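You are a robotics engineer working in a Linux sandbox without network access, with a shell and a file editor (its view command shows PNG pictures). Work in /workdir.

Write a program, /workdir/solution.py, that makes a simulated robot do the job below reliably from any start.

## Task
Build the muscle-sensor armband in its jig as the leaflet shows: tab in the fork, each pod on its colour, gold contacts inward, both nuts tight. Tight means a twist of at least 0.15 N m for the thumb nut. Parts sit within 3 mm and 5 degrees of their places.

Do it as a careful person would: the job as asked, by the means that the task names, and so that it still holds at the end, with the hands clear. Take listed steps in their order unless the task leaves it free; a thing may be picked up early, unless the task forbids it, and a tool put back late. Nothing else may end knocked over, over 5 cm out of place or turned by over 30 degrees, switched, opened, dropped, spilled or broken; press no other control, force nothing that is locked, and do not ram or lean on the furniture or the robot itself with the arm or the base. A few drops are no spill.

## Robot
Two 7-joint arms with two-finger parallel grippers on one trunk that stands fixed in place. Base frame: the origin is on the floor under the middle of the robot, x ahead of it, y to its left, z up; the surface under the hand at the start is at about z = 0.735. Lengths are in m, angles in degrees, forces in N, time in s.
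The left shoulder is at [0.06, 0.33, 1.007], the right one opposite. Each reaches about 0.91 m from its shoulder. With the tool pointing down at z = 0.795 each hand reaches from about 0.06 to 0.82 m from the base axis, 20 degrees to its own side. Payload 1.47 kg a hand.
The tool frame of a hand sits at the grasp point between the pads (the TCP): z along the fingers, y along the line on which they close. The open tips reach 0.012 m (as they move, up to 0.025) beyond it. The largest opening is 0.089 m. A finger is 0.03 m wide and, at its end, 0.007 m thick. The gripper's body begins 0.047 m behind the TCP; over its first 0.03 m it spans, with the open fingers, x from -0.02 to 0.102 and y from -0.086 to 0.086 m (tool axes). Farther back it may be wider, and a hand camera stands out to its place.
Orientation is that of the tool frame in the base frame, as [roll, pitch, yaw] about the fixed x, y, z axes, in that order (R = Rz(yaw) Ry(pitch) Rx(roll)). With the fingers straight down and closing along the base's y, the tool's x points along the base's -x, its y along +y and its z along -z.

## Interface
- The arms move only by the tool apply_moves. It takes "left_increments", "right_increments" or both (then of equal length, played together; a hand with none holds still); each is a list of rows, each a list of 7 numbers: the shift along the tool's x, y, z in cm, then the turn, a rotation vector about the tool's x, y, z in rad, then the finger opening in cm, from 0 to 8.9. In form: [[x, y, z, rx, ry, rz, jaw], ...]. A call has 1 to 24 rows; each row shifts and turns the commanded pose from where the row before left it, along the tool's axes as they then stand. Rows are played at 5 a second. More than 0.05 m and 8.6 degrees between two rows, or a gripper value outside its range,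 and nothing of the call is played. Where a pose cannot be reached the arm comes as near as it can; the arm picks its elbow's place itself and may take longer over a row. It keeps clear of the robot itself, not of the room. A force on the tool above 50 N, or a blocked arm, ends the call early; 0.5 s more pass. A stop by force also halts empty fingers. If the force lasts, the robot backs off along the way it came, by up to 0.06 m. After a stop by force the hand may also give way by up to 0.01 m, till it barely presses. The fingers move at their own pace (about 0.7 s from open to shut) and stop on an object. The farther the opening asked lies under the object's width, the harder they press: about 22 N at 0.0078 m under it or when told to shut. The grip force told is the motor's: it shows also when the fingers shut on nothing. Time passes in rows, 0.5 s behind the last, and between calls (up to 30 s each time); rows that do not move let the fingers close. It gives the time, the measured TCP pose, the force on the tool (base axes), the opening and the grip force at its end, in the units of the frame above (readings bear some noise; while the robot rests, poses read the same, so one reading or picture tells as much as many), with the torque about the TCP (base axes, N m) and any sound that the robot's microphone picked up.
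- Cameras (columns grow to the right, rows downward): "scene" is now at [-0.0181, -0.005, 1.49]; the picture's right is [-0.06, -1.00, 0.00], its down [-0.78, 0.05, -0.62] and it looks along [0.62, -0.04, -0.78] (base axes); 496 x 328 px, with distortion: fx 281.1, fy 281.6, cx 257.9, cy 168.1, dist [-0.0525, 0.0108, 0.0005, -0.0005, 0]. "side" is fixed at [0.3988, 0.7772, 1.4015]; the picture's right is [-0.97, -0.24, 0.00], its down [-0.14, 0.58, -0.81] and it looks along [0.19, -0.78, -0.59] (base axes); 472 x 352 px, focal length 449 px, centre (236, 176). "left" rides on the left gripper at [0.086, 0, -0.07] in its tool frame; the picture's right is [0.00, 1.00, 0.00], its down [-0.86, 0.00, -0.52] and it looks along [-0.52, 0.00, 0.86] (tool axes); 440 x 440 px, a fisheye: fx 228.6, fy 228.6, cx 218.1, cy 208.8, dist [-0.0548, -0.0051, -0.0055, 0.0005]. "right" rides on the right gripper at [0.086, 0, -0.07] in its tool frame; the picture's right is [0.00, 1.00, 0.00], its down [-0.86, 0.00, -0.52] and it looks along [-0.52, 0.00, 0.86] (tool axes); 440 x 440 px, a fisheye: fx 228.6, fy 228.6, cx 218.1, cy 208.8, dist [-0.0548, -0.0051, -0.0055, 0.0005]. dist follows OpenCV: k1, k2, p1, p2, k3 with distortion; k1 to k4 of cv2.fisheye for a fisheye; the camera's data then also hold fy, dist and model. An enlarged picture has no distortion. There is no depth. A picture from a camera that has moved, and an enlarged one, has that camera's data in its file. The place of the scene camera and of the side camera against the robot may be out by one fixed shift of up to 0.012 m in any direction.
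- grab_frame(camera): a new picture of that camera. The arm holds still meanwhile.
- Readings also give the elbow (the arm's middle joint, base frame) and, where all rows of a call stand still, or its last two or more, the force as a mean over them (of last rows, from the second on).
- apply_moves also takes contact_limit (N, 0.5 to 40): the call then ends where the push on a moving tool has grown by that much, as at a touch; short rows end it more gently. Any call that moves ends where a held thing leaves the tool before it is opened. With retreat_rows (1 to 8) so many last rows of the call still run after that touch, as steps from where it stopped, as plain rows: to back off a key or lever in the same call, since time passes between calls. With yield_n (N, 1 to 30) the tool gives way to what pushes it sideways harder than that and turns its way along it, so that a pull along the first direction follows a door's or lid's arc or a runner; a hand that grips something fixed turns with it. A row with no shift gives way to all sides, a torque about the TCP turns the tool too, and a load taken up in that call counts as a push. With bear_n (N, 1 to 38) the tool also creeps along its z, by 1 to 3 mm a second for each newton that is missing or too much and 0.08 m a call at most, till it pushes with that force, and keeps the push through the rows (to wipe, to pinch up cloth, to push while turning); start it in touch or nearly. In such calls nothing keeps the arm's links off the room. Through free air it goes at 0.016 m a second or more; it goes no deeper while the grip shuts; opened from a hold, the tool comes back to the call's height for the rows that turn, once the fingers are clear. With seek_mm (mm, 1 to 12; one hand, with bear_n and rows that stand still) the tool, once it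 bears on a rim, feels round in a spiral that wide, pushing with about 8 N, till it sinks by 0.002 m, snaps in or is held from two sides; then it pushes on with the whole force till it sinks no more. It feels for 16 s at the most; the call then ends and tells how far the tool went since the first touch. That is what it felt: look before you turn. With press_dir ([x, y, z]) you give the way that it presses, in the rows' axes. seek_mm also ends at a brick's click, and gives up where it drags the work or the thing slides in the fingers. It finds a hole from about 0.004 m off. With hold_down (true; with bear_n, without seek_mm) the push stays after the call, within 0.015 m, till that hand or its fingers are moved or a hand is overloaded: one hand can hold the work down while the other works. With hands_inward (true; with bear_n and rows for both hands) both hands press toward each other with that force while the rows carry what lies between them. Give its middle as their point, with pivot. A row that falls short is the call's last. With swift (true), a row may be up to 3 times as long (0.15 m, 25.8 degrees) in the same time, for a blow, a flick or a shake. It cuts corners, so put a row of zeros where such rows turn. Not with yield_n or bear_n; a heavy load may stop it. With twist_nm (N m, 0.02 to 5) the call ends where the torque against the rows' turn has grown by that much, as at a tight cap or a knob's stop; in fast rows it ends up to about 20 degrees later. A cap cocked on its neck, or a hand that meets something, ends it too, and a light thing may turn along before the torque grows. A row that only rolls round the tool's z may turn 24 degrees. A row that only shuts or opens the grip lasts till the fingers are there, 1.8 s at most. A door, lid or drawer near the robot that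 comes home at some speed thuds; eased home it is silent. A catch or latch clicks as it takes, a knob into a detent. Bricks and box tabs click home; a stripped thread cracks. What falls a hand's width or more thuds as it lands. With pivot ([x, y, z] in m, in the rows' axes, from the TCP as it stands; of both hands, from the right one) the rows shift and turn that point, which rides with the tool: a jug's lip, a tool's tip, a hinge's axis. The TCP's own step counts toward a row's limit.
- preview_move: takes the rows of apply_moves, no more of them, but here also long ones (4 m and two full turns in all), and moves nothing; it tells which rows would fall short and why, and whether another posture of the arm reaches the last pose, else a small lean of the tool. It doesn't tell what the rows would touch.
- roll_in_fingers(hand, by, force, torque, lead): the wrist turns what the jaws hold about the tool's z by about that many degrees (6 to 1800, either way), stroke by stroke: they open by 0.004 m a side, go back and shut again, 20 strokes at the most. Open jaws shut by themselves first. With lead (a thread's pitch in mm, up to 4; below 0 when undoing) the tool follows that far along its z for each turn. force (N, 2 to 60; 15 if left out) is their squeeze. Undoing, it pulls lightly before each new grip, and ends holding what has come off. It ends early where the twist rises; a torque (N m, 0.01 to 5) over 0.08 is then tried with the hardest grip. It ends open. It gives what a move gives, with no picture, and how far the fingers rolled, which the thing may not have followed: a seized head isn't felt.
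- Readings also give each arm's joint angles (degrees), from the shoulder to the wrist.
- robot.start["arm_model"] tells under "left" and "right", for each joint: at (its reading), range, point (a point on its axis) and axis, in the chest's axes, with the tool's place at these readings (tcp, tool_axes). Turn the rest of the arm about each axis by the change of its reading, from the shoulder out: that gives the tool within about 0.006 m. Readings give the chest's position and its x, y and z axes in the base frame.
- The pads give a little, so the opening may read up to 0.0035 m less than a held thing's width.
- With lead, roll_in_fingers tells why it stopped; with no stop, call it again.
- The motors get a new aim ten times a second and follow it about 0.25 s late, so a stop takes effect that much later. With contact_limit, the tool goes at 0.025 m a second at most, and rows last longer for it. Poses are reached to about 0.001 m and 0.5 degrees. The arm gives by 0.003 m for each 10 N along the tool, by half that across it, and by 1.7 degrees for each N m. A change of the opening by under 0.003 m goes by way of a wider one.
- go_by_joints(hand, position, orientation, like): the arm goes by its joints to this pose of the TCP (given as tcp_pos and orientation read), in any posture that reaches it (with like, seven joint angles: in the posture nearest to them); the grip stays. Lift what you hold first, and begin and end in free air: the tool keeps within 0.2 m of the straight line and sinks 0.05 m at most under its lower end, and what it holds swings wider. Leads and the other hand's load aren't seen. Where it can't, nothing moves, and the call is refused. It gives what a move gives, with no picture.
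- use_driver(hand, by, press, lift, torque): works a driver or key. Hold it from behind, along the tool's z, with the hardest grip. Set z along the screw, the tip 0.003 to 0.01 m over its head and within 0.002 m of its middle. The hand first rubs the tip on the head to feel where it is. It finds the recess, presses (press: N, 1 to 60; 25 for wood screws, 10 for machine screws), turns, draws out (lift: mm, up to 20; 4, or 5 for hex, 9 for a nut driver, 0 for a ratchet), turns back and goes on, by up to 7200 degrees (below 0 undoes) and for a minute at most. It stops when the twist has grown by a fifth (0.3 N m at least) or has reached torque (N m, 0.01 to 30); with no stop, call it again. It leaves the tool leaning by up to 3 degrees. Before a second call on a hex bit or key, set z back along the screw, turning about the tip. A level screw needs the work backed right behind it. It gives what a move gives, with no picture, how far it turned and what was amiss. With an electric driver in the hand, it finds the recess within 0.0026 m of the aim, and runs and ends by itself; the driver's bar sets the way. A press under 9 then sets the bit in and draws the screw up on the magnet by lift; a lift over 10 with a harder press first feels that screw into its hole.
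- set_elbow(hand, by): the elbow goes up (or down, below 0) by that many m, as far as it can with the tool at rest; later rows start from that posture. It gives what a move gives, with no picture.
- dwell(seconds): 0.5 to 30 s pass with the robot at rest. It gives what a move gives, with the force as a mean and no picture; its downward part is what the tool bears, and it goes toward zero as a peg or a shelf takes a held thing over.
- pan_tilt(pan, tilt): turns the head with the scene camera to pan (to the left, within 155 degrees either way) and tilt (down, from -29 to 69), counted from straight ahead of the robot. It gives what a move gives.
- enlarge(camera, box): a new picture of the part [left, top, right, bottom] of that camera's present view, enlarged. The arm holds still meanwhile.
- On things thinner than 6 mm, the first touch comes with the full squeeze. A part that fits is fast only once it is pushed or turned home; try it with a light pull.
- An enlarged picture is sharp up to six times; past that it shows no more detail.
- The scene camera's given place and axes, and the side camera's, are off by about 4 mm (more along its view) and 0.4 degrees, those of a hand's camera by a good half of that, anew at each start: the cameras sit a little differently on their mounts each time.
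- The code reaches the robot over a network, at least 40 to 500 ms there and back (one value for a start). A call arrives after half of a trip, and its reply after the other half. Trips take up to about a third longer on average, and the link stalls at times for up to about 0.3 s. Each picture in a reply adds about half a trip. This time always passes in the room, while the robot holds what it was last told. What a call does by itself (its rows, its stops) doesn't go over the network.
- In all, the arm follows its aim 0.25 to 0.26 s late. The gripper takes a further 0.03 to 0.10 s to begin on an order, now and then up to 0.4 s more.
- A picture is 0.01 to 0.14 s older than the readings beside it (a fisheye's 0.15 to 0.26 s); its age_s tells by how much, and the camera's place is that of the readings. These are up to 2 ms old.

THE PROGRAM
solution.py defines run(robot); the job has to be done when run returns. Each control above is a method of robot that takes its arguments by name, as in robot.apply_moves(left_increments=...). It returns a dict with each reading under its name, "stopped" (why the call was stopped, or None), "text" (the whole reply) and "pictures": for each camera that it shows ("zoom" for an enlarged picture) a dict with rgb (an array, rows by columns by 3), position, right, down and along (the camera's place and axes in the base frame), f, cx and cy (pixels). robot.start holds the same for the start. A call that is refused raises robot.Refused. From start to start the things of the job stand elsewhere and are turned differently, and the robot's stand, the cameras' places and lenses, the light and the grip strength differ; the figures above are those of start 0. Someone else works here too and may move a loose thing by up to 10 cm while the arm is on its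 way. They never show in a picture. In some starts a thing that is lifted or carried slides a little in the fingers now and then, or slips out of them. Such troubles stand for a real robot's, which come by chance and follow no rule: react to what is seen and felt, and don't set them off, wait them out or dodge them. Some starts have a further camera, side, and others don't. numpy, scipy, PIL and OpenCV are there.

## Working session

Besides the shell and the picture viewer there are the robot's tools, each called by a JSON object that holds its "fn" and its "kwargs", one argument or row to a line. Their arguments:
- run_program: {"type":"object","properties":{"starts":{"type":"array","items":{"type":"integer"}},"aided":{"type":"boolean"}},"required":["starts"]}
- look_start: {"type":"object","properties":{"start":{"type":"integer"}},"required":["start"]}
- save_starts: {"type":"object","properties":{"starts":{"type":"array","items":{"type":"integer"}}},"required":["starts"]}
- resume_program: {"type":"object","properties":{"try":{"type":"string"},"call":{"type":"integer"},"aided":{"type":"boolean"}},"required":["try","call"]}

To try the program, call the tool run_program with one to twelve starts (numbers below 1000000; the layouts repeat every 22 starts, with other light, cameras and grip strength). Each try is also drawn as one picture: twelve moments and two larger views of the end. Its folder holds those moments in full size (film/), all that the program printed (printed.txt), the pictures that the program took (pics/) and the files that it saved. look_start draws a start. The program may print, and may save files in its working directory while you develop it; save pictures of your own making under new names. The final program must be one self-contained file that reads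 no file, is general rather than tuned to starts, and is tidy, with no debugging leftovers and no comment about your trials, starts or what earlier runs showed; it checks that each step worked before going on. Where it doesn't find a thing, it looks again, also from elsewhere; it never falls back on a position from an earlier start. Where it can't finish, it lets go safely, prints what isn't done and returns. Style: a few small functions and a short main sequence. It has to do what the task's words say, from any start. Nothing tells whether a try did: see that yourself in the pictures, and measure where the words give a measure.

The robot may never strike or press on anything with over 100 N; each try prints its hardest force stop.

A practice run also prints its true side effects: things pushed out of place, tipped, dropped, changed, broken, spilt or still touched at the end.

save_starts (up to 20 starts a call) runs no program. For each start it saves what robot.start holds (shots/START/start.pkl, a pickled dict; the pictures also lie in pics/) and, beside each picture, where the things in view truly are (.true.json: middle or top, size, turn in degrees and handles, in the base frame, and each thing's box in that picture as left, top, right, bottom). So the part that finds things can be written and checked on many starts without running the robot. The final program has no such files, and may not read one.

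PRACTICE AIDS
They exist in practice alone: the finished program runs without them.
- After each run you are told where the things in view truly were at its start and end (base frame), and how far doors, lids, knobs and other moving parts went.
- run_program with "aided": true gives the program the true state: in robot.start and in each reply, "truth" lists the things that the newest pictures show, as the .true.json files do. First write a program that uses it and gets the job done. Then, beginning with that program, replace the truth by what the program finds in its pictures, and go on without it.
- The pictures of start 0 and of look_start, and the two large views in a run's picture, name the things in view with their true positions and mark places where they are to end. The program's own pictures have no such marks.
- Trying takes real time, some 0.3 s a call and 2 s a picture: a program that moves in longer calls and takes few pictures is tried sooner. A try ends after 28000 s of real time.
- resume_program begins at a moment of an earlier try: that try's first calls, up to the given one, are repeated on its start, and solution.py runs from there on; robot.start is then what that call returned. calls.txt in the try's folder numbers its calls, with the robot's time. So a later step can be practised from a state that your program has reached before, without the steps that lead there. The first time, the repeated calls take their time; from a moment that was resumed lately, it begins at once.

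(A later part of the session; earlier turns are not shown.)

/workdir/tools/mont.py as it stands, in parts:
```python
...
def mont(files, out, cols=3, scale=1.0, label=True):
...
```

```bash
cd /workdir && ls -la . dev tools runs shots && cat dev/base0.py dev/kin.py
```

```text
.:
total 44
drwxr-xr-x  9 agent agent 4096 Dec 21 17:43 .
drwxr-xr-x 22 root  root  4096 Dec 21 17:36 ..
drwxr-xr-x  2 agent agent 4096 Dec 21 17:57 dev
drwxr-xr-x  2 agent agent 4096 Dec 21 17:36 pics
drwxr-xr-x 17 agent agent 4096 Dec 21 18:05 runs
drwxr-xr-x 13 agent agent 4096 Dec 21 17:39 shots
-rw-r--r--  1 agent agent 7294 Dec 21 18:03 solution.py
drwxr-xr-x  3 agent agent 4096 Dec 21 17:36 start0
drwxr-xr-x  2 agent agent 4096 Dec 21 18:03 tools
drwxr-xr-x  2 agent agent 4096 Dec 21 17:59 v

dev:
total 24
drwxr-xr-x 2 agent agent 4096 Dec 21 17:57 .
drwxr-xr-x 9 agent agent 4096 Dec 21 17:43 ..
-rw-r--r-- 1 agent agent 4005 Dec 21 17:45 base0.py
-rw-r--r-- 1 agent agent 2325 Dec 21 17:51 kin.py
-rw-r--r-- 1 agent agent 4555 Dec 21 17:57 vis0.py

runs:
total 68
drwxr-xr-x 17 agent agent 4096 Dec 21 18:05 .
drwxr-xr-x  9 agent agent 4096 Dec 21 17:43 ..
drwxr-xr-x  4 agent agent 4096 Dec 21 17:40 002_start0
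drwxr-xr-x  4 agent agent 4096 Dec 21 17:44 003_start0
drwxr-xr-x  4 agent agent 4096 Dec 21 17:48 004_start0
drwxr-xr-x  4 agent agent 4096 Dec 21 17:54 005_start0
drwxr-xr-x  4 agent agent 4096 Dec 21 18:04 006_start0
drwxr-xr-x  4 agent agent 4096 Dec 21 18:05 006_start1
drwxr-xr-x  4 agent agent 4096 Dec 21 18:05 006_start10
drwxr-xr-x  4 agent agent 4096 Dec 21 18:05 006_start2
drwxr-xr-x  4 agent agent 4096 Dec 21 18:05 006_start3
drwxr-xr-x  4 agent agent 4096 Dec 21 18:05 006_start4
drwxr-xr-x  4 agent agent 4096 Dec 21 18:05 006_start5
drwxr-xr-x  4 agent agent 4096 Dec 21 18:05 006_start6
drwxr-xr-x  4 agent agent 4096 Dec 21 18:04 006_start7
drwxr-xr-x  4 agent agent 4096 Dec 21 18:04 006_start8
drwxr-xr-x  4 agent agent 4096 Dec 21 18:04 006_start9

shots:
total 52
drwxr-xr-x 13 agent agent 4096 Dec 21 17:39 .
drwxr-xr-x  9 agent agent 4096 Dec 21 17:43 ..
drwxr-xr-x  3 agent agent 4096 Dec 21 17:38 0
drwxr-xr-x  3 agent agent 4096 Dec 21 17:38 1
drwxr-xr-x  3 agent agent 4096 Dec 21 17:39 10
drwxr-xr-x  3 agent agent 4096 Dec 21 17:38 2
drwxr-xr-x  3 agent agent 4096 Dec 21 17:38 3
drwxr-xr-x  3 agent agent 4096 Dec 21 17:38 4
drwxr-xr-x  3 agent agent 4096 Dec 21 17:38 5
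drwxr-xr-x  3 agent agent 4096 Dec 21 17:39 6
drwxr-xr-x  3 agent agent 4096 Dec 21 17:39 7
drwxr-xr-x  3 agent agent 4096 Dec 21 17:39 8
drwxr-xr-x  3 agent agent 4096 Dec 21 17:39 9

tools:
total 48
drwxr-xr-x 2 agent agent 4096 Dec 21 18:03 .
drwxr-xr-x 9 agent agent 4096 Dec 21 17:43 ..
-rw-r--r-- 1 agent agent 7182 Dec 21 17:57 geom.py
-rw-r--r-- 1 agent agent 2282 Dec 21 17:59 geom2.py
-rw-r--r-- 1 agent agent 1938 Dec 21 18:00 geom3.py
-rw-r--r-- 1 agent agent  803 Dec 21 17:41 l.py
-rw-r--r-- 1 agent agent  776 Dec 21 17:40 mont.py
-rw-r--r-- 1 agent agent  286 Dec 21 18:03 r2.py
-rw-r--r-- 1 agent agent 1676 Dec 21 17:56 rect.py
-rw-r--r-- 1 agent agent  426 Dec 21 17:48 showlog.py
-rw-r--r-- 1 agent agent  797 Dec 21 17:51 t1.py
import time, pickle
import numpy as np, cv2
from scipy.spatial.transform import Rotation as Rot

def down(yaw, tilt=0.0):
    """tool x horizontal direction = yaw (deg); tilt about tool y"""
    c, s = np.cos(np.radians(yaw)), np.sin(np.radians(yaw))
    R = np.array([[c, s, 0], [s, -c, 0], [0, 0, -1.0]])
    return R @ Rot.from_euler('y', tilt, degrees=True).as_matrix()

class Bot:
    def __init__(s, robot):
        s.r = robot; s.last = robot.start; s.jaw = {'left': 8.9, 'right': 8.9}; s.log = []
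    def pose(s, h):
        return np.array(s.last[h + '_tcp_pos']), Rot.from_euler('xyz', s.last[h + '_orientation'], degrees=True).as_matrix()
    def rows(s, p0, R0, p1, R1, jaw, step=0.04, turn=8.0):
        rv = Rot.from_matrix(R0.T @ R1).as_rotvec()
        n = int(max(1, np.ceil(np.linalg.norm(p1 - p0) / step), np.ceil(np.degrees(np.linalg.norm(rv)) / turn)))
        out = []; R = R0
        for i in range(n):
            out.append([*(R.T @ (p1 - p0) / n * 100), *(rv / n), jaw])
            R = R @ Rot.from_rotvec(rv / n).as_matrix()
        return [[float(x) for x in r] for r in out]
    def move(s, h, p, R=None, jaw=None, step=0.04, **kw):
        p0, R0 = s.pose(h)
        if R is None: R = R0
        if jaw is not None: s.jaw[h] = jaw
        rows = s.rows(p0, R0, np.array(p, float), R, s.jaw[h], step)
        for i in range(0, len(rows), 24):
            t = time.time()
            s.last = s.r.apply_moves(**{h + '_increments': rows[i:i + 24]}, **kw)
            q, Q = s.pose(h)
            print('move', h, len(rows), 'err mm', np.round((q - p) * 1000, 1), 'deg', np.round(Rot.from_matrix(Q @ R.T).as_rotvec(degrees=True), 2), 'F', s.last[h+'_force'], 'gap', s.last[h+'_finger_gap'], s.last[h+'_grasp_force'], 'q', s.last[h + '_joint angles'], s.last['stopped'], list(s.last['pictures']), 't %.1f' % s.last['time_s'], 'real %.1f' % (time.time() - t))
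        return s.last
    def zoom(s, h, X, half, tag=''):
        """enlarged picture of hand camera h round world point X, half size in m"""
        if h in ('left', 'right'):
            p, R = s.pose(h)
            C = p + R @ [0.086, 0, -0.07]
            A = R @ np.array([[0, 1, 0], [-0.8562, 0, -0.5166], [-0.5166, 0, 0.8562]]).T
            c = s.r.start['pictures'][h]
            d = A.T @ (np.array(X) - C)
            th = np.arctan2(np.hypot(d[0], d[1]), d[2])
            k = c['dist']; r = th * (1 + k[0] * th**2 + k[1] * th**4 + k[2] * th**6 + k[3] * th**8)
            u = np.array([c['cx'], c['cy']]) + c['f'] * r * d[:2] / max(np.hypot(d[0], d[1]), 1e-9)
            w = c['f'] * half / np.linalg.norm(d)
        box = [int(u[0] - w), int(u[1] - w), int(u[0] + w), int(u[1] + w)]
        t = time.time()
        r = s.r.enlarge(camera=h, box=box)
        z = r['pictures']['zoom']
        print('zoom', tag, box, r['text'], {k: v for k, v in z.items() if k != 'rgb'}, z['rgb'].shape, 'real %.1f' % (time.time() - t))
        s.log.append(dict(tag=tag, hand=h, pose=s.pose(h), pic=z, X=X))
        return z
    def save(s, name='log.pkl'):
        pickle.dump(s.log, open(name, 'wb'))
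    def joints(s, h, p, R, like=None):
        t = time.time()
        kw = dict(like=like) if like is not None else {}
        try:
            s.last = s.r.go_by_joints(hand=h, position=[float(x) for x in p], orientation=[float(x) for x in Rot.from_matrix(R).as_euler('xyz', degrees=True)], **kw)
        except s.r.Refused as e:
            print('REFUSED', e); return False
        q, Q = s.pose(h)
        print('joints', h, 'err mm', np.round((q - p) * 1000, 1), 'deg', np.round(Rot.from_matrix(Q @ R.T).as_rotvec(degrees=True), 2), 'q', s.last[h + '_joint angles'], s.last['stopped'], 't %.1f' % s.last['time_s'], 'real %.1f' % (time.time() - t))
        return True
    def view(s, h, X, yaw, dist=0.2, tilt=0.0, off=0.0):
        R = down(yaw, tilt)
        a = np.radians(31.1 + off)
        d = R @ [-np.sin(a), 0, np.cos(a)]
        C = np.array(X) - d * dist
        return C - R @ [0.086, 0, -0.07], R
def turn(v):
    return cv2.Rodrigues(np.asarray(v, float))[0]

def rotvec(R):
    return Rot.from_matrix(R).as_rotvec()

class Kin:
    def __init__(self, start, name):
        m = start['arm_model'][name]
        A, o = np.array(start['chest axes']).T, np.array(start['chest position'])
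        self.at = np.radians(m['at'])
        self.range = np.radians(m['range'])
        self.points = np.array(m['point']) @ A.T + o
        self.axes = np.array(m['axis']) @ A.T
        self.axes /= np.linalg.norm(self.axes, axis=1)[:, None]
        self.tcp = A @ m['tcp'] + o
        self.tool = A @ np.array(m['tool_axes']).T
        self.shoulder = self.points[0]
        self.side = 1 if name == 'left' else -1
    def forward(self, q):
        R, t, points, axes = np.eye(3), np.zeros(3), [], []
        for a, p, d in zip(self.axes, self.points, q - self.at):
            points.append(R @ p + t); axes.append(R @ a)
            R = R @ turn(a * d)
            t = points[-1] - R @ p
        return R @ self.tcp + t, R @ self.tool, np.array(points), np.array(axes)
    def solve(self, p, R, q, free):
        q = q.copy()
        for _ in range(40):
            p1, R1, points, axes = self.forward(q)
            e = np.r_[p - p1, 0.3 * rotvec(R @ R1.T)]
            n = np.linalg.norm(e)
            if n < 2e-4:
                return q
            J = np.c_[np.cross(axes, p1 - points), 0.3 * axes].T[:, free]
            d = J.T @ np.linalg.solve(J @ J.T + (1e-6 + 0.02 * n * n) * np.eye(6), e)
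            q[free] += d * min(1, 0.5 / np.abs(d).max())
        return None
    def posture(self, p, R, swivels=(0, 25, -25, 50, -50)):
        d = p - 0.2 * R[:, 2] - self.shoulder
        az = np.arctan2(d[1], d[0])
        for sw in np.radians(swivels):
            q = np.radians([0, 25., 0, 95, 0, 60, 0]); q[2] = sw; q[0] = -self.side * az
            R1 = self.forward(q)[1]
            Rr = R1.T @ R
            q[6] = -self.side*np.arctan2(Rr[1, 0] - Rr[0, 1], Rr[0, 0] + Rr[1, 1])
            q = self.solve(p, R, q, [0, 1, 3, 4, 5, 6])
            if q is None: 
                if sw == 0: return None
                continue
            q = (q + np.pi) % (2 * np.pi) - np.pi
            if np.all(q > self.range[:, 0] + 0.08) and np.all(q < self.range[:, 1] - 0.08):
                return q
        return None
```

```bash
cd /workdir && cat dev/vis0.py tools/geom.py tools/mont.py tools/rect.py && cat solution.py
```

```text
import numpy as np, cv2
from scipy.spatial.transform import Rotation as Rot
UP = np.array([0., 0, 1])
def turn(v):
    return cv2.Rodrigues(np.asarray(v, float))[0]
def unit(v):
    return v / (np.linalg.norm(v, axis=-1, keepdims=True) + 1e-12)
def pose(p=(0,0,0), R=np.eye(3)):
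    T=np.eye(4); T[:3,:3]=R; T[:3,3]=p; return T
def spin(deg): return turn([0,0,np.radians(deg)])
def carry(T,P): return P@T[:3,:3].T+T[:3,3]
def nudge(T,d): return T@pose(d[:3],turn(d[3:]))

def rect(w, d, z, x=0, y=0, r=0):
    if not r:
        return np.array([[x+w/2,y-d/2,z],[x+w/2,y+d/2,z],[x-w/2,y+d/2,z],[x-w/2,y-d/2,z]],float)
    a=np.radians(np.arange(16)//4*90+np.arange(16)%4*30-90)
    return np.repeat(rect(w-2*r,d-2*r,z,x,y),4,0)+r*np.c_[np.cos(a),np.sin(a),0*a]
def disc(r, z, x=0, y=0, n=20, phase=0):
    a=np.radians(np.arange(n)*360/n+phase)
    return np.c_[x+r*np.cos(a),y+r*np.sin(a),z+0*a]

class Shape:
    def __init__(s, pitch=1.5):
        s.pitch=pitch; s.rows=[]; s.solids=[]; s.tags=[]; s.fixed=None; s.k=0
    def edge(s,a,b,n1,n2,crease,tag=''):
        n=max(1,int(round(np.linalg.norm(b-a)/s.pitch)))
        if s.fixed is not None: n=s.fixed[s.k]
        s.k+=1; s.counts=getattr(s,'counts',[])+[n]
        for t in (np.arange(n)+0.5)/n:
            s.rows.append(np.r_[(a+t*(b-a))/1000,unit(b-a),n1,n2,crease]); s.tags.append(tag)
    def outline(s,P,normal=UP,tag='',closed=True):
        for a,b in list(zip(P,np.roll(P,-1,0)))[:None if closed else -1]: s.edge(a,b,normal,normal,1,tag)
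    def loft(s,levels,hides=True,tag=''):
        V=np.array(levels); W=np.roll(V,-1,1)
        N=unit(np.cross(W[:-1]-V[:-1]+W[1:]-V[1:],V[1:]-V[:-1]))
        M=np.concatenate([np.broadcast_to(-UP,N[:1].shape),N,np.broadcast_to(UP,N[:1].shape)])
        for i in range(len(V)):
            for k in range(V.shape[1]):
                s.edge(V[i,k],W[i,k],M[i,k],M[i+1,k],M[i,k]@M[i+1,k]<0.6,tag)
                if i<len(N): s.edge(V[i,k],V[i+1,k],N[i,k-1],N[i,k],N[i,k-1]@N[i,k]<0.6,tag)
        if hides:
            n=np.r_[N.reshape(-1,3),[-UP,UP]]; p=np.r_[V[:-1].reshape(-1,3),V[[0,-1],0]]
            s.solids.append(np.c_[n,(n*p).sum(1)/1000])
    def done(s):
        r=np.array(s.rows); s.P,s.D,s.N1,s.N2,s.crease=r[:,:3],r[:,3:6],r[:,6:9],r[:,9:12],r[:,12]>0; s.tags=np.array(s.tags)
        return s
    def seen(s,eye):
        ray=eye-s.P
        a,b=(s.N1*ray).sum(1)>0,(s.N2*ray).sum(1)>0
        i=np.flatnonzero((a!=b)|(a&b&s.crease))
        return i[~hidden(s.P[i],eye,s.solids)]
def hidden(P,eye,solids,shrink=1e-4):
    out=np.zeros(len(P),bool)
    for S in solids:
        a=P@S[:,:3].T-S[:,3]+shrink; b=eye@S[:,:3].T-S[:,3]+shrink
        t=a/np.where(a==b,1e-12,a-b)
        lo=np.where(a>b,t,0).max(1); hi=np.where(a>b,1,t).min(1)
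        out|=np.maximum(lo,0)<np.minimum(hi,1)
    return out

class View:
    def __init__(s,pic):
        U,_,Vt=np.linalg.svd(np.array([pic['right'],pic['down'],pic['along']]).T)
        s.told=pose(pic['position'],U@Vt); s.T=s.told
        s.f,s.c,s.rgb=pic['f'],np.array([pic['cx'],pic['cy']]),pic['rgb']
        s.tone=np.sqrt(s.rgb.astype('f4')+8); s.cache={}
    def blurred(s,sig):
        if sig not in s.cache: s.cache[sig]=cv2.GaussianBlur(s.tone,(0,0),sig)
        return s.cache[sig]
    def project(s,P,T=None):
        T=s.T if T is None else T
        d=(P-T[:3,3])@T[:3,:3]
        return s.c+s.f*d[...,:2]/np.maximum(d[...,2:],1e-3)
def sample(img,uv):
    uv=uv.astype('f4'); return cv2.remap(img,uv[...,0],uv[...,1],cv2.INTER_LINEAR,borderMode=cv2.BORDER_REPLICATE)
def match(view,shape,T,reach,sig,blockers=()):
    i=shape.seen(carry(np.linalg.inv(T),view.T[:3,3]))
    P=carry(T,shape.P[i]); uv=view.project(P)
    t=view.project(P+0.001*shape.D[i]@T[:3,:3].T)-uv
    h,w=view.rgb.shape[:2]
    ok=(uv>3).all(1)&(uv<[w-4,h-4]).all(1)&~hidden(P,view.T[:3,3],blockers)
    i,uv,t=i[ok],uv[ok],unit(t[ok]); n=t[:,::-1]*[1,-1]
    if not len(i): return i,uv,n,np.zeros(0)
    k=np.arange(-reach-1,reach+2,1.0)
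    line=uv[:,None]+k[None,:,None]*n[:,None]
    prof=sum(sample(view.blurred(sig),line+a*t[:,None]) for a in (-1.5,0,1.5))/3
    g=np.linalg.norm(prof[:,2:]-prof[:,:-2],axis=2)*max(sig,1.2); k=k[1:-1]
    peak=np.zeros_like(g); peak[:,1:-1]=np.where((g[:,1:-1]>=g[:,:-2])&(g[:,1:-1]>g[:,2:]),g[:,1:-1],0)
    j=np.clip((np.sqrt(peak)*np.exp(-(k/reach)**2)).argmax(1),1,len(k)-2); r=np.arange(len(j))
    a,b,c=g[r,j-1],g[r,j],g[r,j+1]
    off=k[j]+np.clip(0.5*(a-c)/np.minimum(a-2*b+c,-1e-6),-1,1)
    return i,uv+off[:,None]*n,n,np.clip(peak[r,j]/0.8,0,1)
import pickle,sys
sys.path.insert(0,'/workdir/tools')
from mont import mont
exec(open('/workdir/dev/vis0.py').read())
np.set_printoptions(suppress=True,precision=3,linewidth=170)
def pod(g,s):
    r=g['r']; W,D=g['W'],g['D']; z0,z1=g['z0'],g['z1']
    s.loft([rect(W-2*r*(1-np.sin(a)),D-2*r*(1-np.sin(a)),z,r=max(r*np.sin(a),0.05)) for a,z in [(a,z0+r-r*np.cos(a)) for a in np.radians([0,30,60,90])]+[(a,z1-r+r*np.cos(a)) for a in np.radians([90,60,30,0])]],tag='body')
    s.loft([rect(g['tw']-2*g['bc'],g['td']-2*g['bc'],0),rect(g['tw'],g['td'],g['bz']),rect(g['tw'],g['td'],z0+0.5)],tag='foot')
    s.loft([rect(g['tw'],g['td'],z1),rect(g['tw'],g['td'],g['tz']),rect(g['tw']-2*g['tc'],g['td']-2*g['tc'],g['H'])],tag='head')
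    for k in (-1,0,1):
        z=g['cz']+k*g['cp']
        s.loft([rect(g['cw'],g['ct'],z+e*g['ch']/2,y=-D/2-g['ct']/2) for e in (-1,1)],tag='gold')
POD=dict(W=26,D=15,r=1.8,z0=8,z1=44,tw=14,td=8,bc=1.5,bz=2.5,tz=48,tc=2,H=54,cz=25,cp=10.3,cw=18,ct=2,ch=6)
def band(g,s,slots=True):
    c=np.cos(np.radians(18))
    s.loft([disc(g['out']/c,z,n=10,phase=18) for z in (0,g['h'])],hides=False,tag='out')
    I=disc(g['in']/c,g['h'],n=10,phase=18); s.outline(I,tag='in')
def ring(g,s):
    band(g,s)
    for a in (36,72,108,144,216,252,288,324):
        for y in (g['s1'],g['s2']): s.outline(rect(g['sw'],g['sl'],g['h']+0.2,x=y)@spin(a).T,tag='strip')
        for e in (-1,1): s.outline(np.array([[g['R']-3.5,e*g['slot']/2,g['h']],[g['R']+3.5,e*g['slot']/2,g['h']]])@spin(a).T,closed=False,tag='slot')
    s.loft([rect(g['tabw'],g['tabl']-64,z,y=-(g['tabl']+64)/2) for z in (0,g['h'])],tag='tab')
    for x in (-g['R'],g['R']):
        s.loft([disc(g['sr'],z,x) for z in (g['h'],g['sz'])],tag='sleeve')
        s.loft([disc(g['tr'],z,x) for z in (g['sz'],g['tz']-1)]+[disc(g['tr']-1,g['tz'],x)],tag='thread')
RING={'out':62,'in':44,'h':10,'s1':46.8,'s2':59.2,'sw':3.4,'sl':24,'R':53,'slot':14.6,'tabw':16,'tabl':81,'sr':4.7,'sz':46,'tr':2.5,'tz':65}
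def top(g,s):
    band(g,s)
    for a in (36,72,108,144,216,252,288,324): s.outline(rect(g['sd'],g['slot'],g['h'],x=g['R'])@spin(a).T,tag='slot')
    for x in (-g['R'],g['R']): s.outline(disc(g['hr'],g['h'],x,n=8),tag='hole')
TOP={'out':62,'in':44,'h':10,'R':53,'slot':15,'sd':9,'hr':3}
def jig(g,s):
    s.loft([rect(g['W'],g['y1']-g['y0'],z,y=(g['y0']+g['y1'])/2) for z in (0,g['h'])],tag='plate')
    for a in np.radians([0,72,144,216,288]):
        x,y=g['pR']*np.cos(a),g['pR']*np.sin(a)
        s.loft([disc(g['pr'],8,x,y),disc(g['pr'],g['pz'],x,y),disc(g['pr2'],g['pz2'],x,y)],tag='pin')
    for e in (-1,1):
        s.loft([rect(g['fw'],g['fl'],z,e*g['fx'],g['fy']) for z in (8,g['fz'])]+[rect(g['fw']-2*g['fc'],g['fl']-2*g['fc'],g['fz2'],e*g['fx'],g['fy'])],tag='fork')
    s.outline(rect(g['lw'],g['lh'],8.2,y=g['ly']),tag='label')
    for x in (-1,1):
        for y in (g['y0']+g['si'],g['y1']-g['si']): s.outline(disc(g['hex'],g['hz'],x*(g['W']/2-g['si']),y,n=12),tag='hex')
JIG=dict(W=170,y0=-100,y1=80,h=8,pR=39.7,pr=4,pz=15,pr2=2,pz2=19,fw=8,fl=13,fx=12.5,fy=-74.5,fz=15,fc=2,fz2=18,lw=76,lh=10,ly=-91,si=8,hex=1.7,hz=10)
def nut(g,s):
    s.loft([disc(g['cr'],z) for z in (0,g['z0'])],tag='collar')
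    s.loft([disc(g['R'],g['z0']),disc(g['R'],g['H']-0.6),disc(g['R']-0.6,g['H'])],tag='body')
    s.outline(disc(g['hr'],g['H']),tag='hole')
NUT=dict(cr=7,z0=4,R=10.7,H=14,hr=2.6)
def build(fn,g,counts=None):
    s=Shape(); s.fixed=counts; fn(g,s); return s.done()
def draw(v,shape,T,scale=2,m=None):
    im=cv2.resize((255*(v.rgb/255.)**0.8).astype('u1'),None,fx=scale,fy=scale,interpolation=cv2.INTER_CUBIC)
    i=shape.seen(carry(np.linalg.inv(T),v.T[:3,3]))
    for u in v.project(carry(T,shape.P[i])): cv2.circle(im,tuple(np.round(((u+0.5)*scale-0.5)).astype(int)),1,(255,0,255),-1)
    return im
def bundle(objs,obs,mounts,geo,free,sched=((14,3),(10,2),(6,1.5),(4,1),(3,1),(3,1)),fixmount=False):
    """objs: name->(kind,T,dofs); obs: (view,hand,objname,frameT); geo: kind->(fn,g); free: kind->names"""
    for reach,sig in sched:
        shapes={k:build(*geo[k]) for k in geo}
        dP={k:{n:(build(geo[k][0],{**geo[k][1],n:geo[k][1][n]+0.01},shapes[k].counts).P-shapes[k].P)*100 for n in free.get(k,[])} for k in geo}
        idx={};N=0
        for o in objs: idx[o]=N;N+=6
        for h in mounts: idx[h]=N;N+=6
        for k in free:
            for n in free[k]: idx[k,n]=N;N+=1
        Js=[];rs=[];ws=[]
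        for v,h,o,F in obs:
            k,T,dofs=objs[o]; v.T=v.told@mounts[h]; sh=shapes[k]
            i,uv,n,w=match(v,sh,F@T,reach,sig)
            if not len(i): continue
            f=lambda T,M,P: ((v.project(carry(F@T,P),v.told@M)-uv)*n).sum(1)
            r=f(T,mounts[h],sh.P[i]); J=np.zeros((len(i),N))
            for a in range(6):
                d=np.eye(6)[a]*1e-5
                if a in dofs: J[:,idx[o]+a]=(f(nudge(T,d),mounts[h],sh.P[i])-r)/1e-5
                if not fixmount: J[:,idx[h]+a]=(f(T,nudge(mounts[h],d),sh.P[i])-r)/1e-5
            for nm in free.get(k,[]): J[:,idx[k,nm]]=(f(T,mounts[h],sh.P[i]+0.01*dP[k][nm][i])-r)/1e-5
            Js.append(J);rs.append(r);ws.append(w)
        J,r,w=np.concatenate(Js),np.concatenate(rs),np.concatenate(ws); x=np.zeros(N)
        for it in range(8):
            e=r+J@x; W=w/(1+(e/(reach/4))**2)**2
            x=-np.linalg.solve(J.T@(J*W[:,None])+np.eye(N)*1e5,J.T@(W*r))
        print(reach,'n',len(r),'median',np.median(np.abs(e[w>0.5])).round(3),'inl',(w*(abs(e)<1)).mean().round(2))
        for o in objs: objs[o]=(objs[o][0],nudge(objs[o][1],x[idx[o]:idx[o]+6]),objs[o][2])
        for h in mounts: mounts[h]=nudge(mounts[h],x[idx[h]:idx[h]+6])
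        for k in free:
            for n in free[k]: geo[k][1][n]+=x[idx[k,n]]*1000
    for o in objs: print(o,objs[o][1][:3,3]*1000,Rot.from_matrix(objs[o][1][:3,:3]).as_euler('xyz',degrees=True))
    for h in mounts: print(h,mounts[h][:3,3]*1000,Rot.from_matrix(mounts[h][:3,:3]).as_rotvec(degrees=True))
    for k in free: print(k,{n:round(float(geo[k][1][n]),2) for n in free[k]})
    for v,h,o,F in obs: v.T=v.told@mounts[h]
if __name__=='__main__':
    L=pickle.load(open('runs/004_start0/log.pkl','rb')); M=pickle.load(open('runs/005_start0/log.pkl','rb'))
    I=np.eye(4); V=[View(e['pic']) for e in L]
    geo=dict(pod=(pod,POD),ring=(ring,RING),jig=(jig,JIG))
    objs=dict(ring=('ring',pose([0.562-0.008*np.sin(np.radians(164)),0.164+0.008*np.cos(np.radians(164)),0.735],spin(164)),[0,1,5]),
              jig=('jig',pose([0.656,-0.001,0.735],spin(-90)),[0,1,5]), purple=('pod',pose([0.6058,-0.0105,0.743],spin(122+180)),[0,1,5]))
    obs=[(V[i],'left','jig',I) for i in range(0,14,2)]+[(V[i],'left','ring',I) for i in range(14,22)]+[(V[i],'left','purple',I) for i in range(1,14,2)]
    mounts=dict(left=I.copy())
    bundle(objs,obs,mounts,geo,{})
    bundle(objs,obs,mounts,geo,dict(ring=[k for k in RING if k not in('h',)],jig=[k for k in JIG if k!='h']),sched=((8,1.5),(6,1.5),(5,1),(4,1),(3,1),(3,1),(3,1)))
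    pickle.dump((objs,mounts,RING,JIG),open('v/g1.pkl','wb'))
    sh={k:build(*geo[k]) for k in geo}
    mont([draw(V[i],sh[objs[o][0]],objs[o][1]) for i,o in ((0,'jig'),(8,'jig'),(19,'ring'),(7,'purple'))],'v/a.png',2,1,False)
import sys
from PIL import Image, ImageDraw
def mont(files, out, cols=3, scale=1.0, label=True):
    ims=[Image.open(f).convert('RGB') if isinstance(f,str) else Image.fromarray(f) for f in files]
    ims=[i.resize((int(i.width*scale),int(i.height*scale)),Image.LANCZOS) for i in ims]
    w=max(i.width for i in ims); h=max(i.height for i in ims)
    rows=(len(ims)+cols-1)//cols
    M=Image.new('RGB',(w*cols,h*rows))
    for k,i in enumerate(ims):
        M.paste(i,((k%cols)*w,(k//cols)*h))
        if label:
            t=files[k] if isinstance(files[k],str) else str(k)
            ImageDraw.Draw(M).text(((k%cols)*w+2,(k//cols)*h+2),t[-34:],fill=(255,255,0))
    M.save(out)
if __name__=='__main__':
    mont(sys.argv[4:],sys.argv[1],int(sys.argv[2]),float(sys.argv[3]))
import pickle,sys,numpy as np,cv2
sys.path.insert(0,'/workdir/tools')
from mont import mont
def rect(pic,O,U,V,half,n=900,grid=10):
    g=np.linspace(-half,half,n); X,Y=np.meshgrid(g,-g)
    P=np.array(O)+X[...,None]*np.array(U)+Y[...,None]*np.array(V)
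    A=np.array([pic['right'],pic['down'],pic['along']]); d=(P-pic['position'])@A.T
    u=(pic['cx']+pic['f']*d[...,0]/d[...,2]).astype('f4'); v=(pic['cy']+pic['f']*d[...,1]/d[...,2]).astype('f4')
    im=cv2.remap(pic['rgb'],u,v,cv2.INTER_CUBIC)
    im=(255*(im/255.)**0.7).astype('u1'); ov=im.copy()
    for k in range(-int(half*1000//grid),int(half*1000//grid)+1):
        x=int(round((k*grid/1000+half)/(2*half)*(n-1)))
        cv2.line(ov,(x,0),(x,n),(255,255,0),1); cv2.line(ov,(0,x),(n,x),(255,255,0),1)
    im=cv2.addWeighted(im,0.75,ov,0.25,0)
    for k in range(-int(half*1000//grid),int(half*1000//grid)+1):
        x=int(round((k*grid/1000+half)/(2*half)*(n-1)))
        cv2.putText(im,str(k*grid),(x-8,12),0,0.4,(255,255,0)); cv2.putText(im,str(-k*grid),(0,x+4),0,0.4,(255,255,0))
    return im
if __name__=='__main__':
    L=pickle.load(open('runs/004_start0/log.pkl','rb')); M=pickle.load(open('runs/005_start0/log.pkl','rb'))
    c,s=np.cos(np.radians(164)),np.sin(np.radians(164))
    ims=[rect(L[18]['pic'],[0.562-0.008*s,0.164+0.008*c,0.745],[c,s,0],[-s,c,0],0.09)]
    ims.append(rect(L[12]['pic'],[0.655,-0.005,0.743],[0,-1,0],[1,0,0],0.1))
    c,s=np.cos(np.radians(15)),np.sin(np.radians(15))
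    ims.append(rect(M[8]['pic'],[0.4505,-0.0995,0.9177],[c,s,0],[0,0,1],0.035,grid=5))
    ims.append(rect(M[10]['pic'],[0.4505,-0.0995,0.9177],[c,s,0],[0,0,1],0.035,grid=5))
    mont(ims,'v/a.png',2,1,False)
import time, pickle
import numpy as np, cv2
from scipy.spatial.transform import Rotation as Rot

def down(yaw, tilt=0.0):
    """tool x horizontal direction = yaw (deg); tilt about tool y"""
    c, s = np.cos(np.radians(yaw)), np.sin(np.radians(yaw))
    R = np.array([[c, s, 0], [s, -c, 0], [0, 0, -1.0]])
    return R @ Rot.from_euler('y', tilt, degrees=True).as_matrix()

class Bot:
    def __init__(s, robot):
        s.r = robot; s.last = robot.start; s.jaw = {'left': 8.9, 'right': 8.9}; s.log = []
    def pose(s, h):
        return np.array(s.last[h + '_tcp_pos']), Rot.from_euler('xyz', s.last[h + '_orientation'], degrees=True).as_matrix()
    def rows(s, p0, R0, p1, R1, jaw, step=0.04, turn=8.0):
        rv = Rot.from_matrix(R0.T @ R1).as_rotvec()
        n = int(max(1, np.ceil(np.linalg.norm(p1 - p0) / step), np.ceil(np.degrees(np.linalg.norm(rv)) / turn)))
        out = []; R = R0
        for i in range(n):
            out.append([*(R.T @ (p1 - p0) / n * 100), *(rv / n), jaw])
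            R = R @ Rot.from_rotvec(rv / n).as_matrix()
        return [[float(x) for x in r] for r in out]
    def move(s, h, p, R=None, jaw=None, step=0.04, **kw):
        p0, R0 = s.pose(h)
        if R is None: R = R0
        if jaw is not None: s.jaw[h] = jaw
        rows = s.rows(p0, R0, np.array(p, float), R, s.jaw[h], step)
        for i in range(0, len(rows), 24):
            t = time.time()
            s.last = s.r.apply_moves(**{h + '_increments': rows[i:i + 24]}, **kw)
            q, Q = s.pose(h)
            print('move', h, len(rows), 'err mm', np.round((q - p) * 1000, 1), 'deg', np.round(Rot.from_matrix(Q @ R.T).as_rotvec(degrees=True), 2), 'F', s.last[h+'_force'], 'gap', s.last[h+'_finger_gap'], s.last[h+'_grasp_force'], 'q', s.last[h + '_joint angles'], s.last['stopped'], list(s.last['pictures']), 't %.1f' % s.last['time_s'], 'real %.1f' % (time.time() - t))
        return s.last
    def zoom(s, h, X, half, tag=''):
        """enlarged picture of hand camera h round world point X, half size in m"""
        if h in ('left', 'right'):
            p, R = s.pose(h)
            C = p + R @ [0.086, 0, -0.07]
            A = R @ np.array([[0, 1, 0], [-0.8562, 0, -0.5166], [-0.5166, 0, 0.8562]]).T
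            c = s.r.start['pictures'][h]
            d = A.T @ (np.array(X) - C)
            th = np.arctan2(np.hypot(d[0], d[1]), d[2])
            k = c['dist']; r = th * (1 + k[0] * th**2 + k[1] * th**4 + k[2] * th**6 + k[3] * th**8)
            u = np.array([c['cx'], c['cy']]) + c['f'] * r * d[:2] / max(np.hypot(d[0], d[1]), 1e-9)
            w = c['f'] * half / np.linalg.norm(d)
        box = [int(u[0] - w), int(u[1] - w), int(u[0] + w), int(u[1] + w)]
        t = time.time()
        r = s.r.enlarge(camera=h, box=box)
        z = r['pictures']['zoom']
        print('zoom', tag, box, r['text'], {k: v for k, v in z.items() if k != 'rgb'}, z['rgb'].shape, 'real %.1f' % (time.time() - t))
        s.log.append(dict(tag=tag, hand=h, pose=s.pose(h), pic=z, X=X))
        return z
    def save(s, name='log.pkl'):
        pickle.dump(s.log, open(name, 'wb'))
    def joints(s, h, p, R, like=None):
        t = time.time()
        kw = dict(like=like) if like is not None else {}
        try:
            s.last = s.r.go_by_joints(hand=h, position=[float(x) for x in p], orientation=[float(x) for x in Rot.from_matrix(R).as_euler('xyz', degrees=True)], **kw)
        except s.r.Refused as e:
            print('REFUSED', e); return False
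        q, Q = s.pose(h)
        print('joints', h, 'err mm', np.round((q - p) * 1000, 1), 'deg', np.round(Rot.from_matrix(Q @ R.T).as_rotvec(degrees=True), 2), 'q', s.last[h + '_joint angles'], s.last['stopped'], 't %.1f' % s.last['time_s'], 'real %.1f' % (time.time() - t))
        return True
    def view(s, h, X, yaw, dist=0.2, tilt=0.0, off=0.0):
        R = down(yaw, tilt)
        a = np.radians(31.1 + off)
        d = R @ [-np.sin(a), 0, np.cos(a)]
        C = np.array(X) - d * dist
        return C - R @ [0.086, 0, -0.07], R
def turn(v):
    return cv2.Rodrigues(np.asarray(v, float))[0]

def rotvec(R):
    return Rot.from_matrix(R).as_rotvec()

class Kin:
    def __init__(self, start, name):
        m = start['arm_model'][name]
        A, o = np.array(start['chest axes']).T, np.array(start['chest position'])
        self.at = np.radians(m['at'])
        self.range = np.radians(m['range'])
        self.points = np.array(m['point']) @ A.T + o
        self.axes = np.array(m['axis']) @ A.T
        self.axes /= np.linalg.norm(self.axes, axis=1)[:, None]
        self.tcp = A @ m['tcp'] + o
        self.tool = A @ np.array(m['tool_axes']).T
        self.shoulder = self.points[0]
        self.side = 1 if name == 'left' else -1
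    def forward(self, q):
        R, t, points, axes = np.eye(3), np.zeros(3), [], []
        for a, p, d in zip(self.axes, self.points, q - self.at):
            points.append(R @ p + t); axes.append(R @ a)
            R = R @ turn(a * d)
            t = points[-1] - R @ p
        return R @ self.tcp + t, R @ self.tool, np.array(points), np.array(axes)
    def solve(self, p, R, q, free):
        q = q.copy()
        for _ in range(40):
            p1, R1, points, axes = self.forward(q)
            e = np.r_[p - p1, 0.3 * rotvec(R @ R1.T)]
            n = np.linalg.norm(e)
            if n < 2e-4:
                return q
            J = np.c_[np.cross(axes, p1 - points), 0.3 * axes].T[:, free]
            d = J.T @ np.linalg.solve(J @ J.T + (1e-6 + 0.02 * n * n) * np.eye(6), e)
            q[free] += d * min(1, 0.5 / np.abs(d).max())
        return None
    def posture(self, p, R, swivels=(0, 25, -25, 50, -50)):
        d = p - 0.2 * R[:, 2] - self.shoulder
        az = np.arctan2(d[1], d[0])
        for sw in np.radians(swivels):
            q = np.radians([0, 25., 0, 95, 0, 60, 0]); q[2] = sw; q[0] = -self.side * az
            R1 = self.forward(q)[1]
            Rr = R1.T @ R
            q[6] = -self.side*np.arctan2(Rr[1, 0] - Rr[0, 1], Rr[0, 0] + Rr[1, 1])
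            q = self.solve(p, R, q, [0, 1, 3, 4, 5, 6])
            if q is None: 
                if sw == 0: return None
                continue
            q = (q + np.pi) % (2 * np.pi) - np.pi
            if np.all(q > self.range[:, 0] + 0.08) and np.all(q < self.range[:, 1] - 0.08):
                return q
        return None
def run(robot):
    b = Bot(robot)
    K={h:Kin(robot.start,h) for h in ('left','right')}
    def go(h,p,R):
        p=np.array(p,float); q=K[h].posture(p,R)
        return b.joints(h,p,R,[float(x) for x in np.degrees(q)])
    t0=time.time()
    go('left',[0.30,0.45,1.02],down(220))
    go('right',[0.30,-0.40,1.02],down(140))
    r=robot.pan_tilt(pan=6,tilt=49)
    out={'start':robot.start,'tiles':[]}
    pic=robot.grab_frame(camera='scene')['pictures']['scene']; out['scene']=pic
    f=pic['f']; w=496/1000*f; h=324/1000*f
    for j in (-0.5,0.5):
        for i in (-1,0,1):
            cx=pic['cx']+i*w*0.85; cy=pic['cy']+j*h*0.8
            t=time.time()
            z=robot.enlarge(camera='scene',box=[int(cx-w/2),int(cy-h/2),int(cx+w/2),int(cy+h/2)])['pictures']['zoom']; out['tiles'].append(z)
            print(z['f'],z['cx'],z['cy'],z['rgb'].shape,time.time()-t)
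    pickle.dump(out,open('tiles.pkl','wb'))
    print('real',time.time()-t0,time.time())
```

```bash
cd /workdir && cat > tools/t2.py <<'E'
import pickle,sys,numpy as np,cv2
sys.path.insert(0,'tools')
from mont import mont
ims=[]
for s in range(11):
    d=pickle.load(open(f'runs/006_start{s}/tiles.pkl','rb'))
    ims.append(d['scene']['rgb'])
mont(ims,'v/a.png',3,1.2)
d=pickle.load(open(f'runs/006_start1/tiles.pkl','rb'))
mont([t['rgb'] for t in d['tiles']],'v/b.png',3,1.2)
E
python tools/t2.py; ls start0/pics; cat shots/1/pics/000_scene.true.json | head -c 2500
```

```text
000_left.json
000_left.png
000_right.json
000_right.png
000_scene.json
000_scene.png
000_side.json
000_side.png
{"time_s": 0.0, "things": [{"name": "pod ring", "centre": [0.66, 0.335, 0.768], "size": [0.124, 0.146, 0.065], "yaw": 59.0, "tilt": 0, "foot_top_z": [0.735, 0.8], "box": [178, 128, 210, 157]}, {"name": "top ring", "centre": [0.723, -0.279, 0.74], "size": [0.124, 0.13, 0.01], "yaw": 141.0, "tilt": 0, "foot_top_z": [0.735, 0.745], "box": [325, 131, 356, 155]}, {"name": "sensor pod", "centre": [0.717, -0.054, 0.762], "size": [0.026, 0.017, 0.054], "yaw": -149.0, "tilt": 0, "foot_top_z": [0.735, 0.789], "box": [285, 130, 291, 142]}, {"name": "sensor pod", "centre": [0.419, -0.125, 0.762], "size": [0.026, 0.017, 0.054], "yaw": 43.0, "tilt": 0, "foot_top_z": [0.735, 0.789], "box": [303, 193, 312, 205]}, {"name": "sensor pod", "centre": [0.641, 0.156, 0.77], "size": [0.026, 0.017, 0.054], "yaw": -2.0, "tilt": 0, "foot_top_z": [0.743, 0.797], "box": [233, 138, 239, 150]}, {"name": "sensor pod", "centre": [0.804, 0.021, 0.762], "size": [0.026, 0.017, 0.054], "yaw": -35.0, "tilt": 0, "foot_top_z": [0.735, 0.789], "box": [268, 115, 275, 126]}, {"name": "sensor pod", "centre": [0.526, 0.009, 0.762], "size":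 [0.026, 0.017, 0.054], "yaw": 75.0, "tilt": 0, "foot_top_z": [0.735, 0.789], "box": [267, 165, 275, 176]}, {"name": "sensor pod", "centre": [0.688, 0.054, 0.77], "size": [0.026, 0.017, 0.054], "yaw": -116.0, "tilt": 0, "foot_top_z": [0.743, 0.797], "box": [259, 133, 266, 143]}, {"name": "sensor pod", "centre": [0.571, 0.142, 0.762], "size": [0.026, 0.017, 0.054], "yaw": 102.0, "tilt": 0, "foot_top_z": [0.735, 0.789], "box": [233, 154, 240, 164]}, {"name": "sensor pod", "centre": [0.544, -0.103, 0.762], "size": [0.026, 0.017, 0.054], "yaw": 57.0, "tilt": 0, "foot_top_z": [0.735, 0.789], "box": [297, 164, 305, 175]}, {"name": "thumb nut", "centre": [0.517, 0.056, 0.742], "size": [0.022, 0.021, 0.014], "yaw": -177.0, "tilt": 0, "foot_top_z": [0.735, 0.749], "box": [254, 172, 261, 178]}, {"name": "thumb nut", "centre": [0.574, 0.054, 0.742], "size": [0.022, 0.021, 0.014], "yaw": 59.0, "tilt": 0, "foot_top_z": [0.735, 0.749], "box": [257, 160, 262, 165]}]}
```

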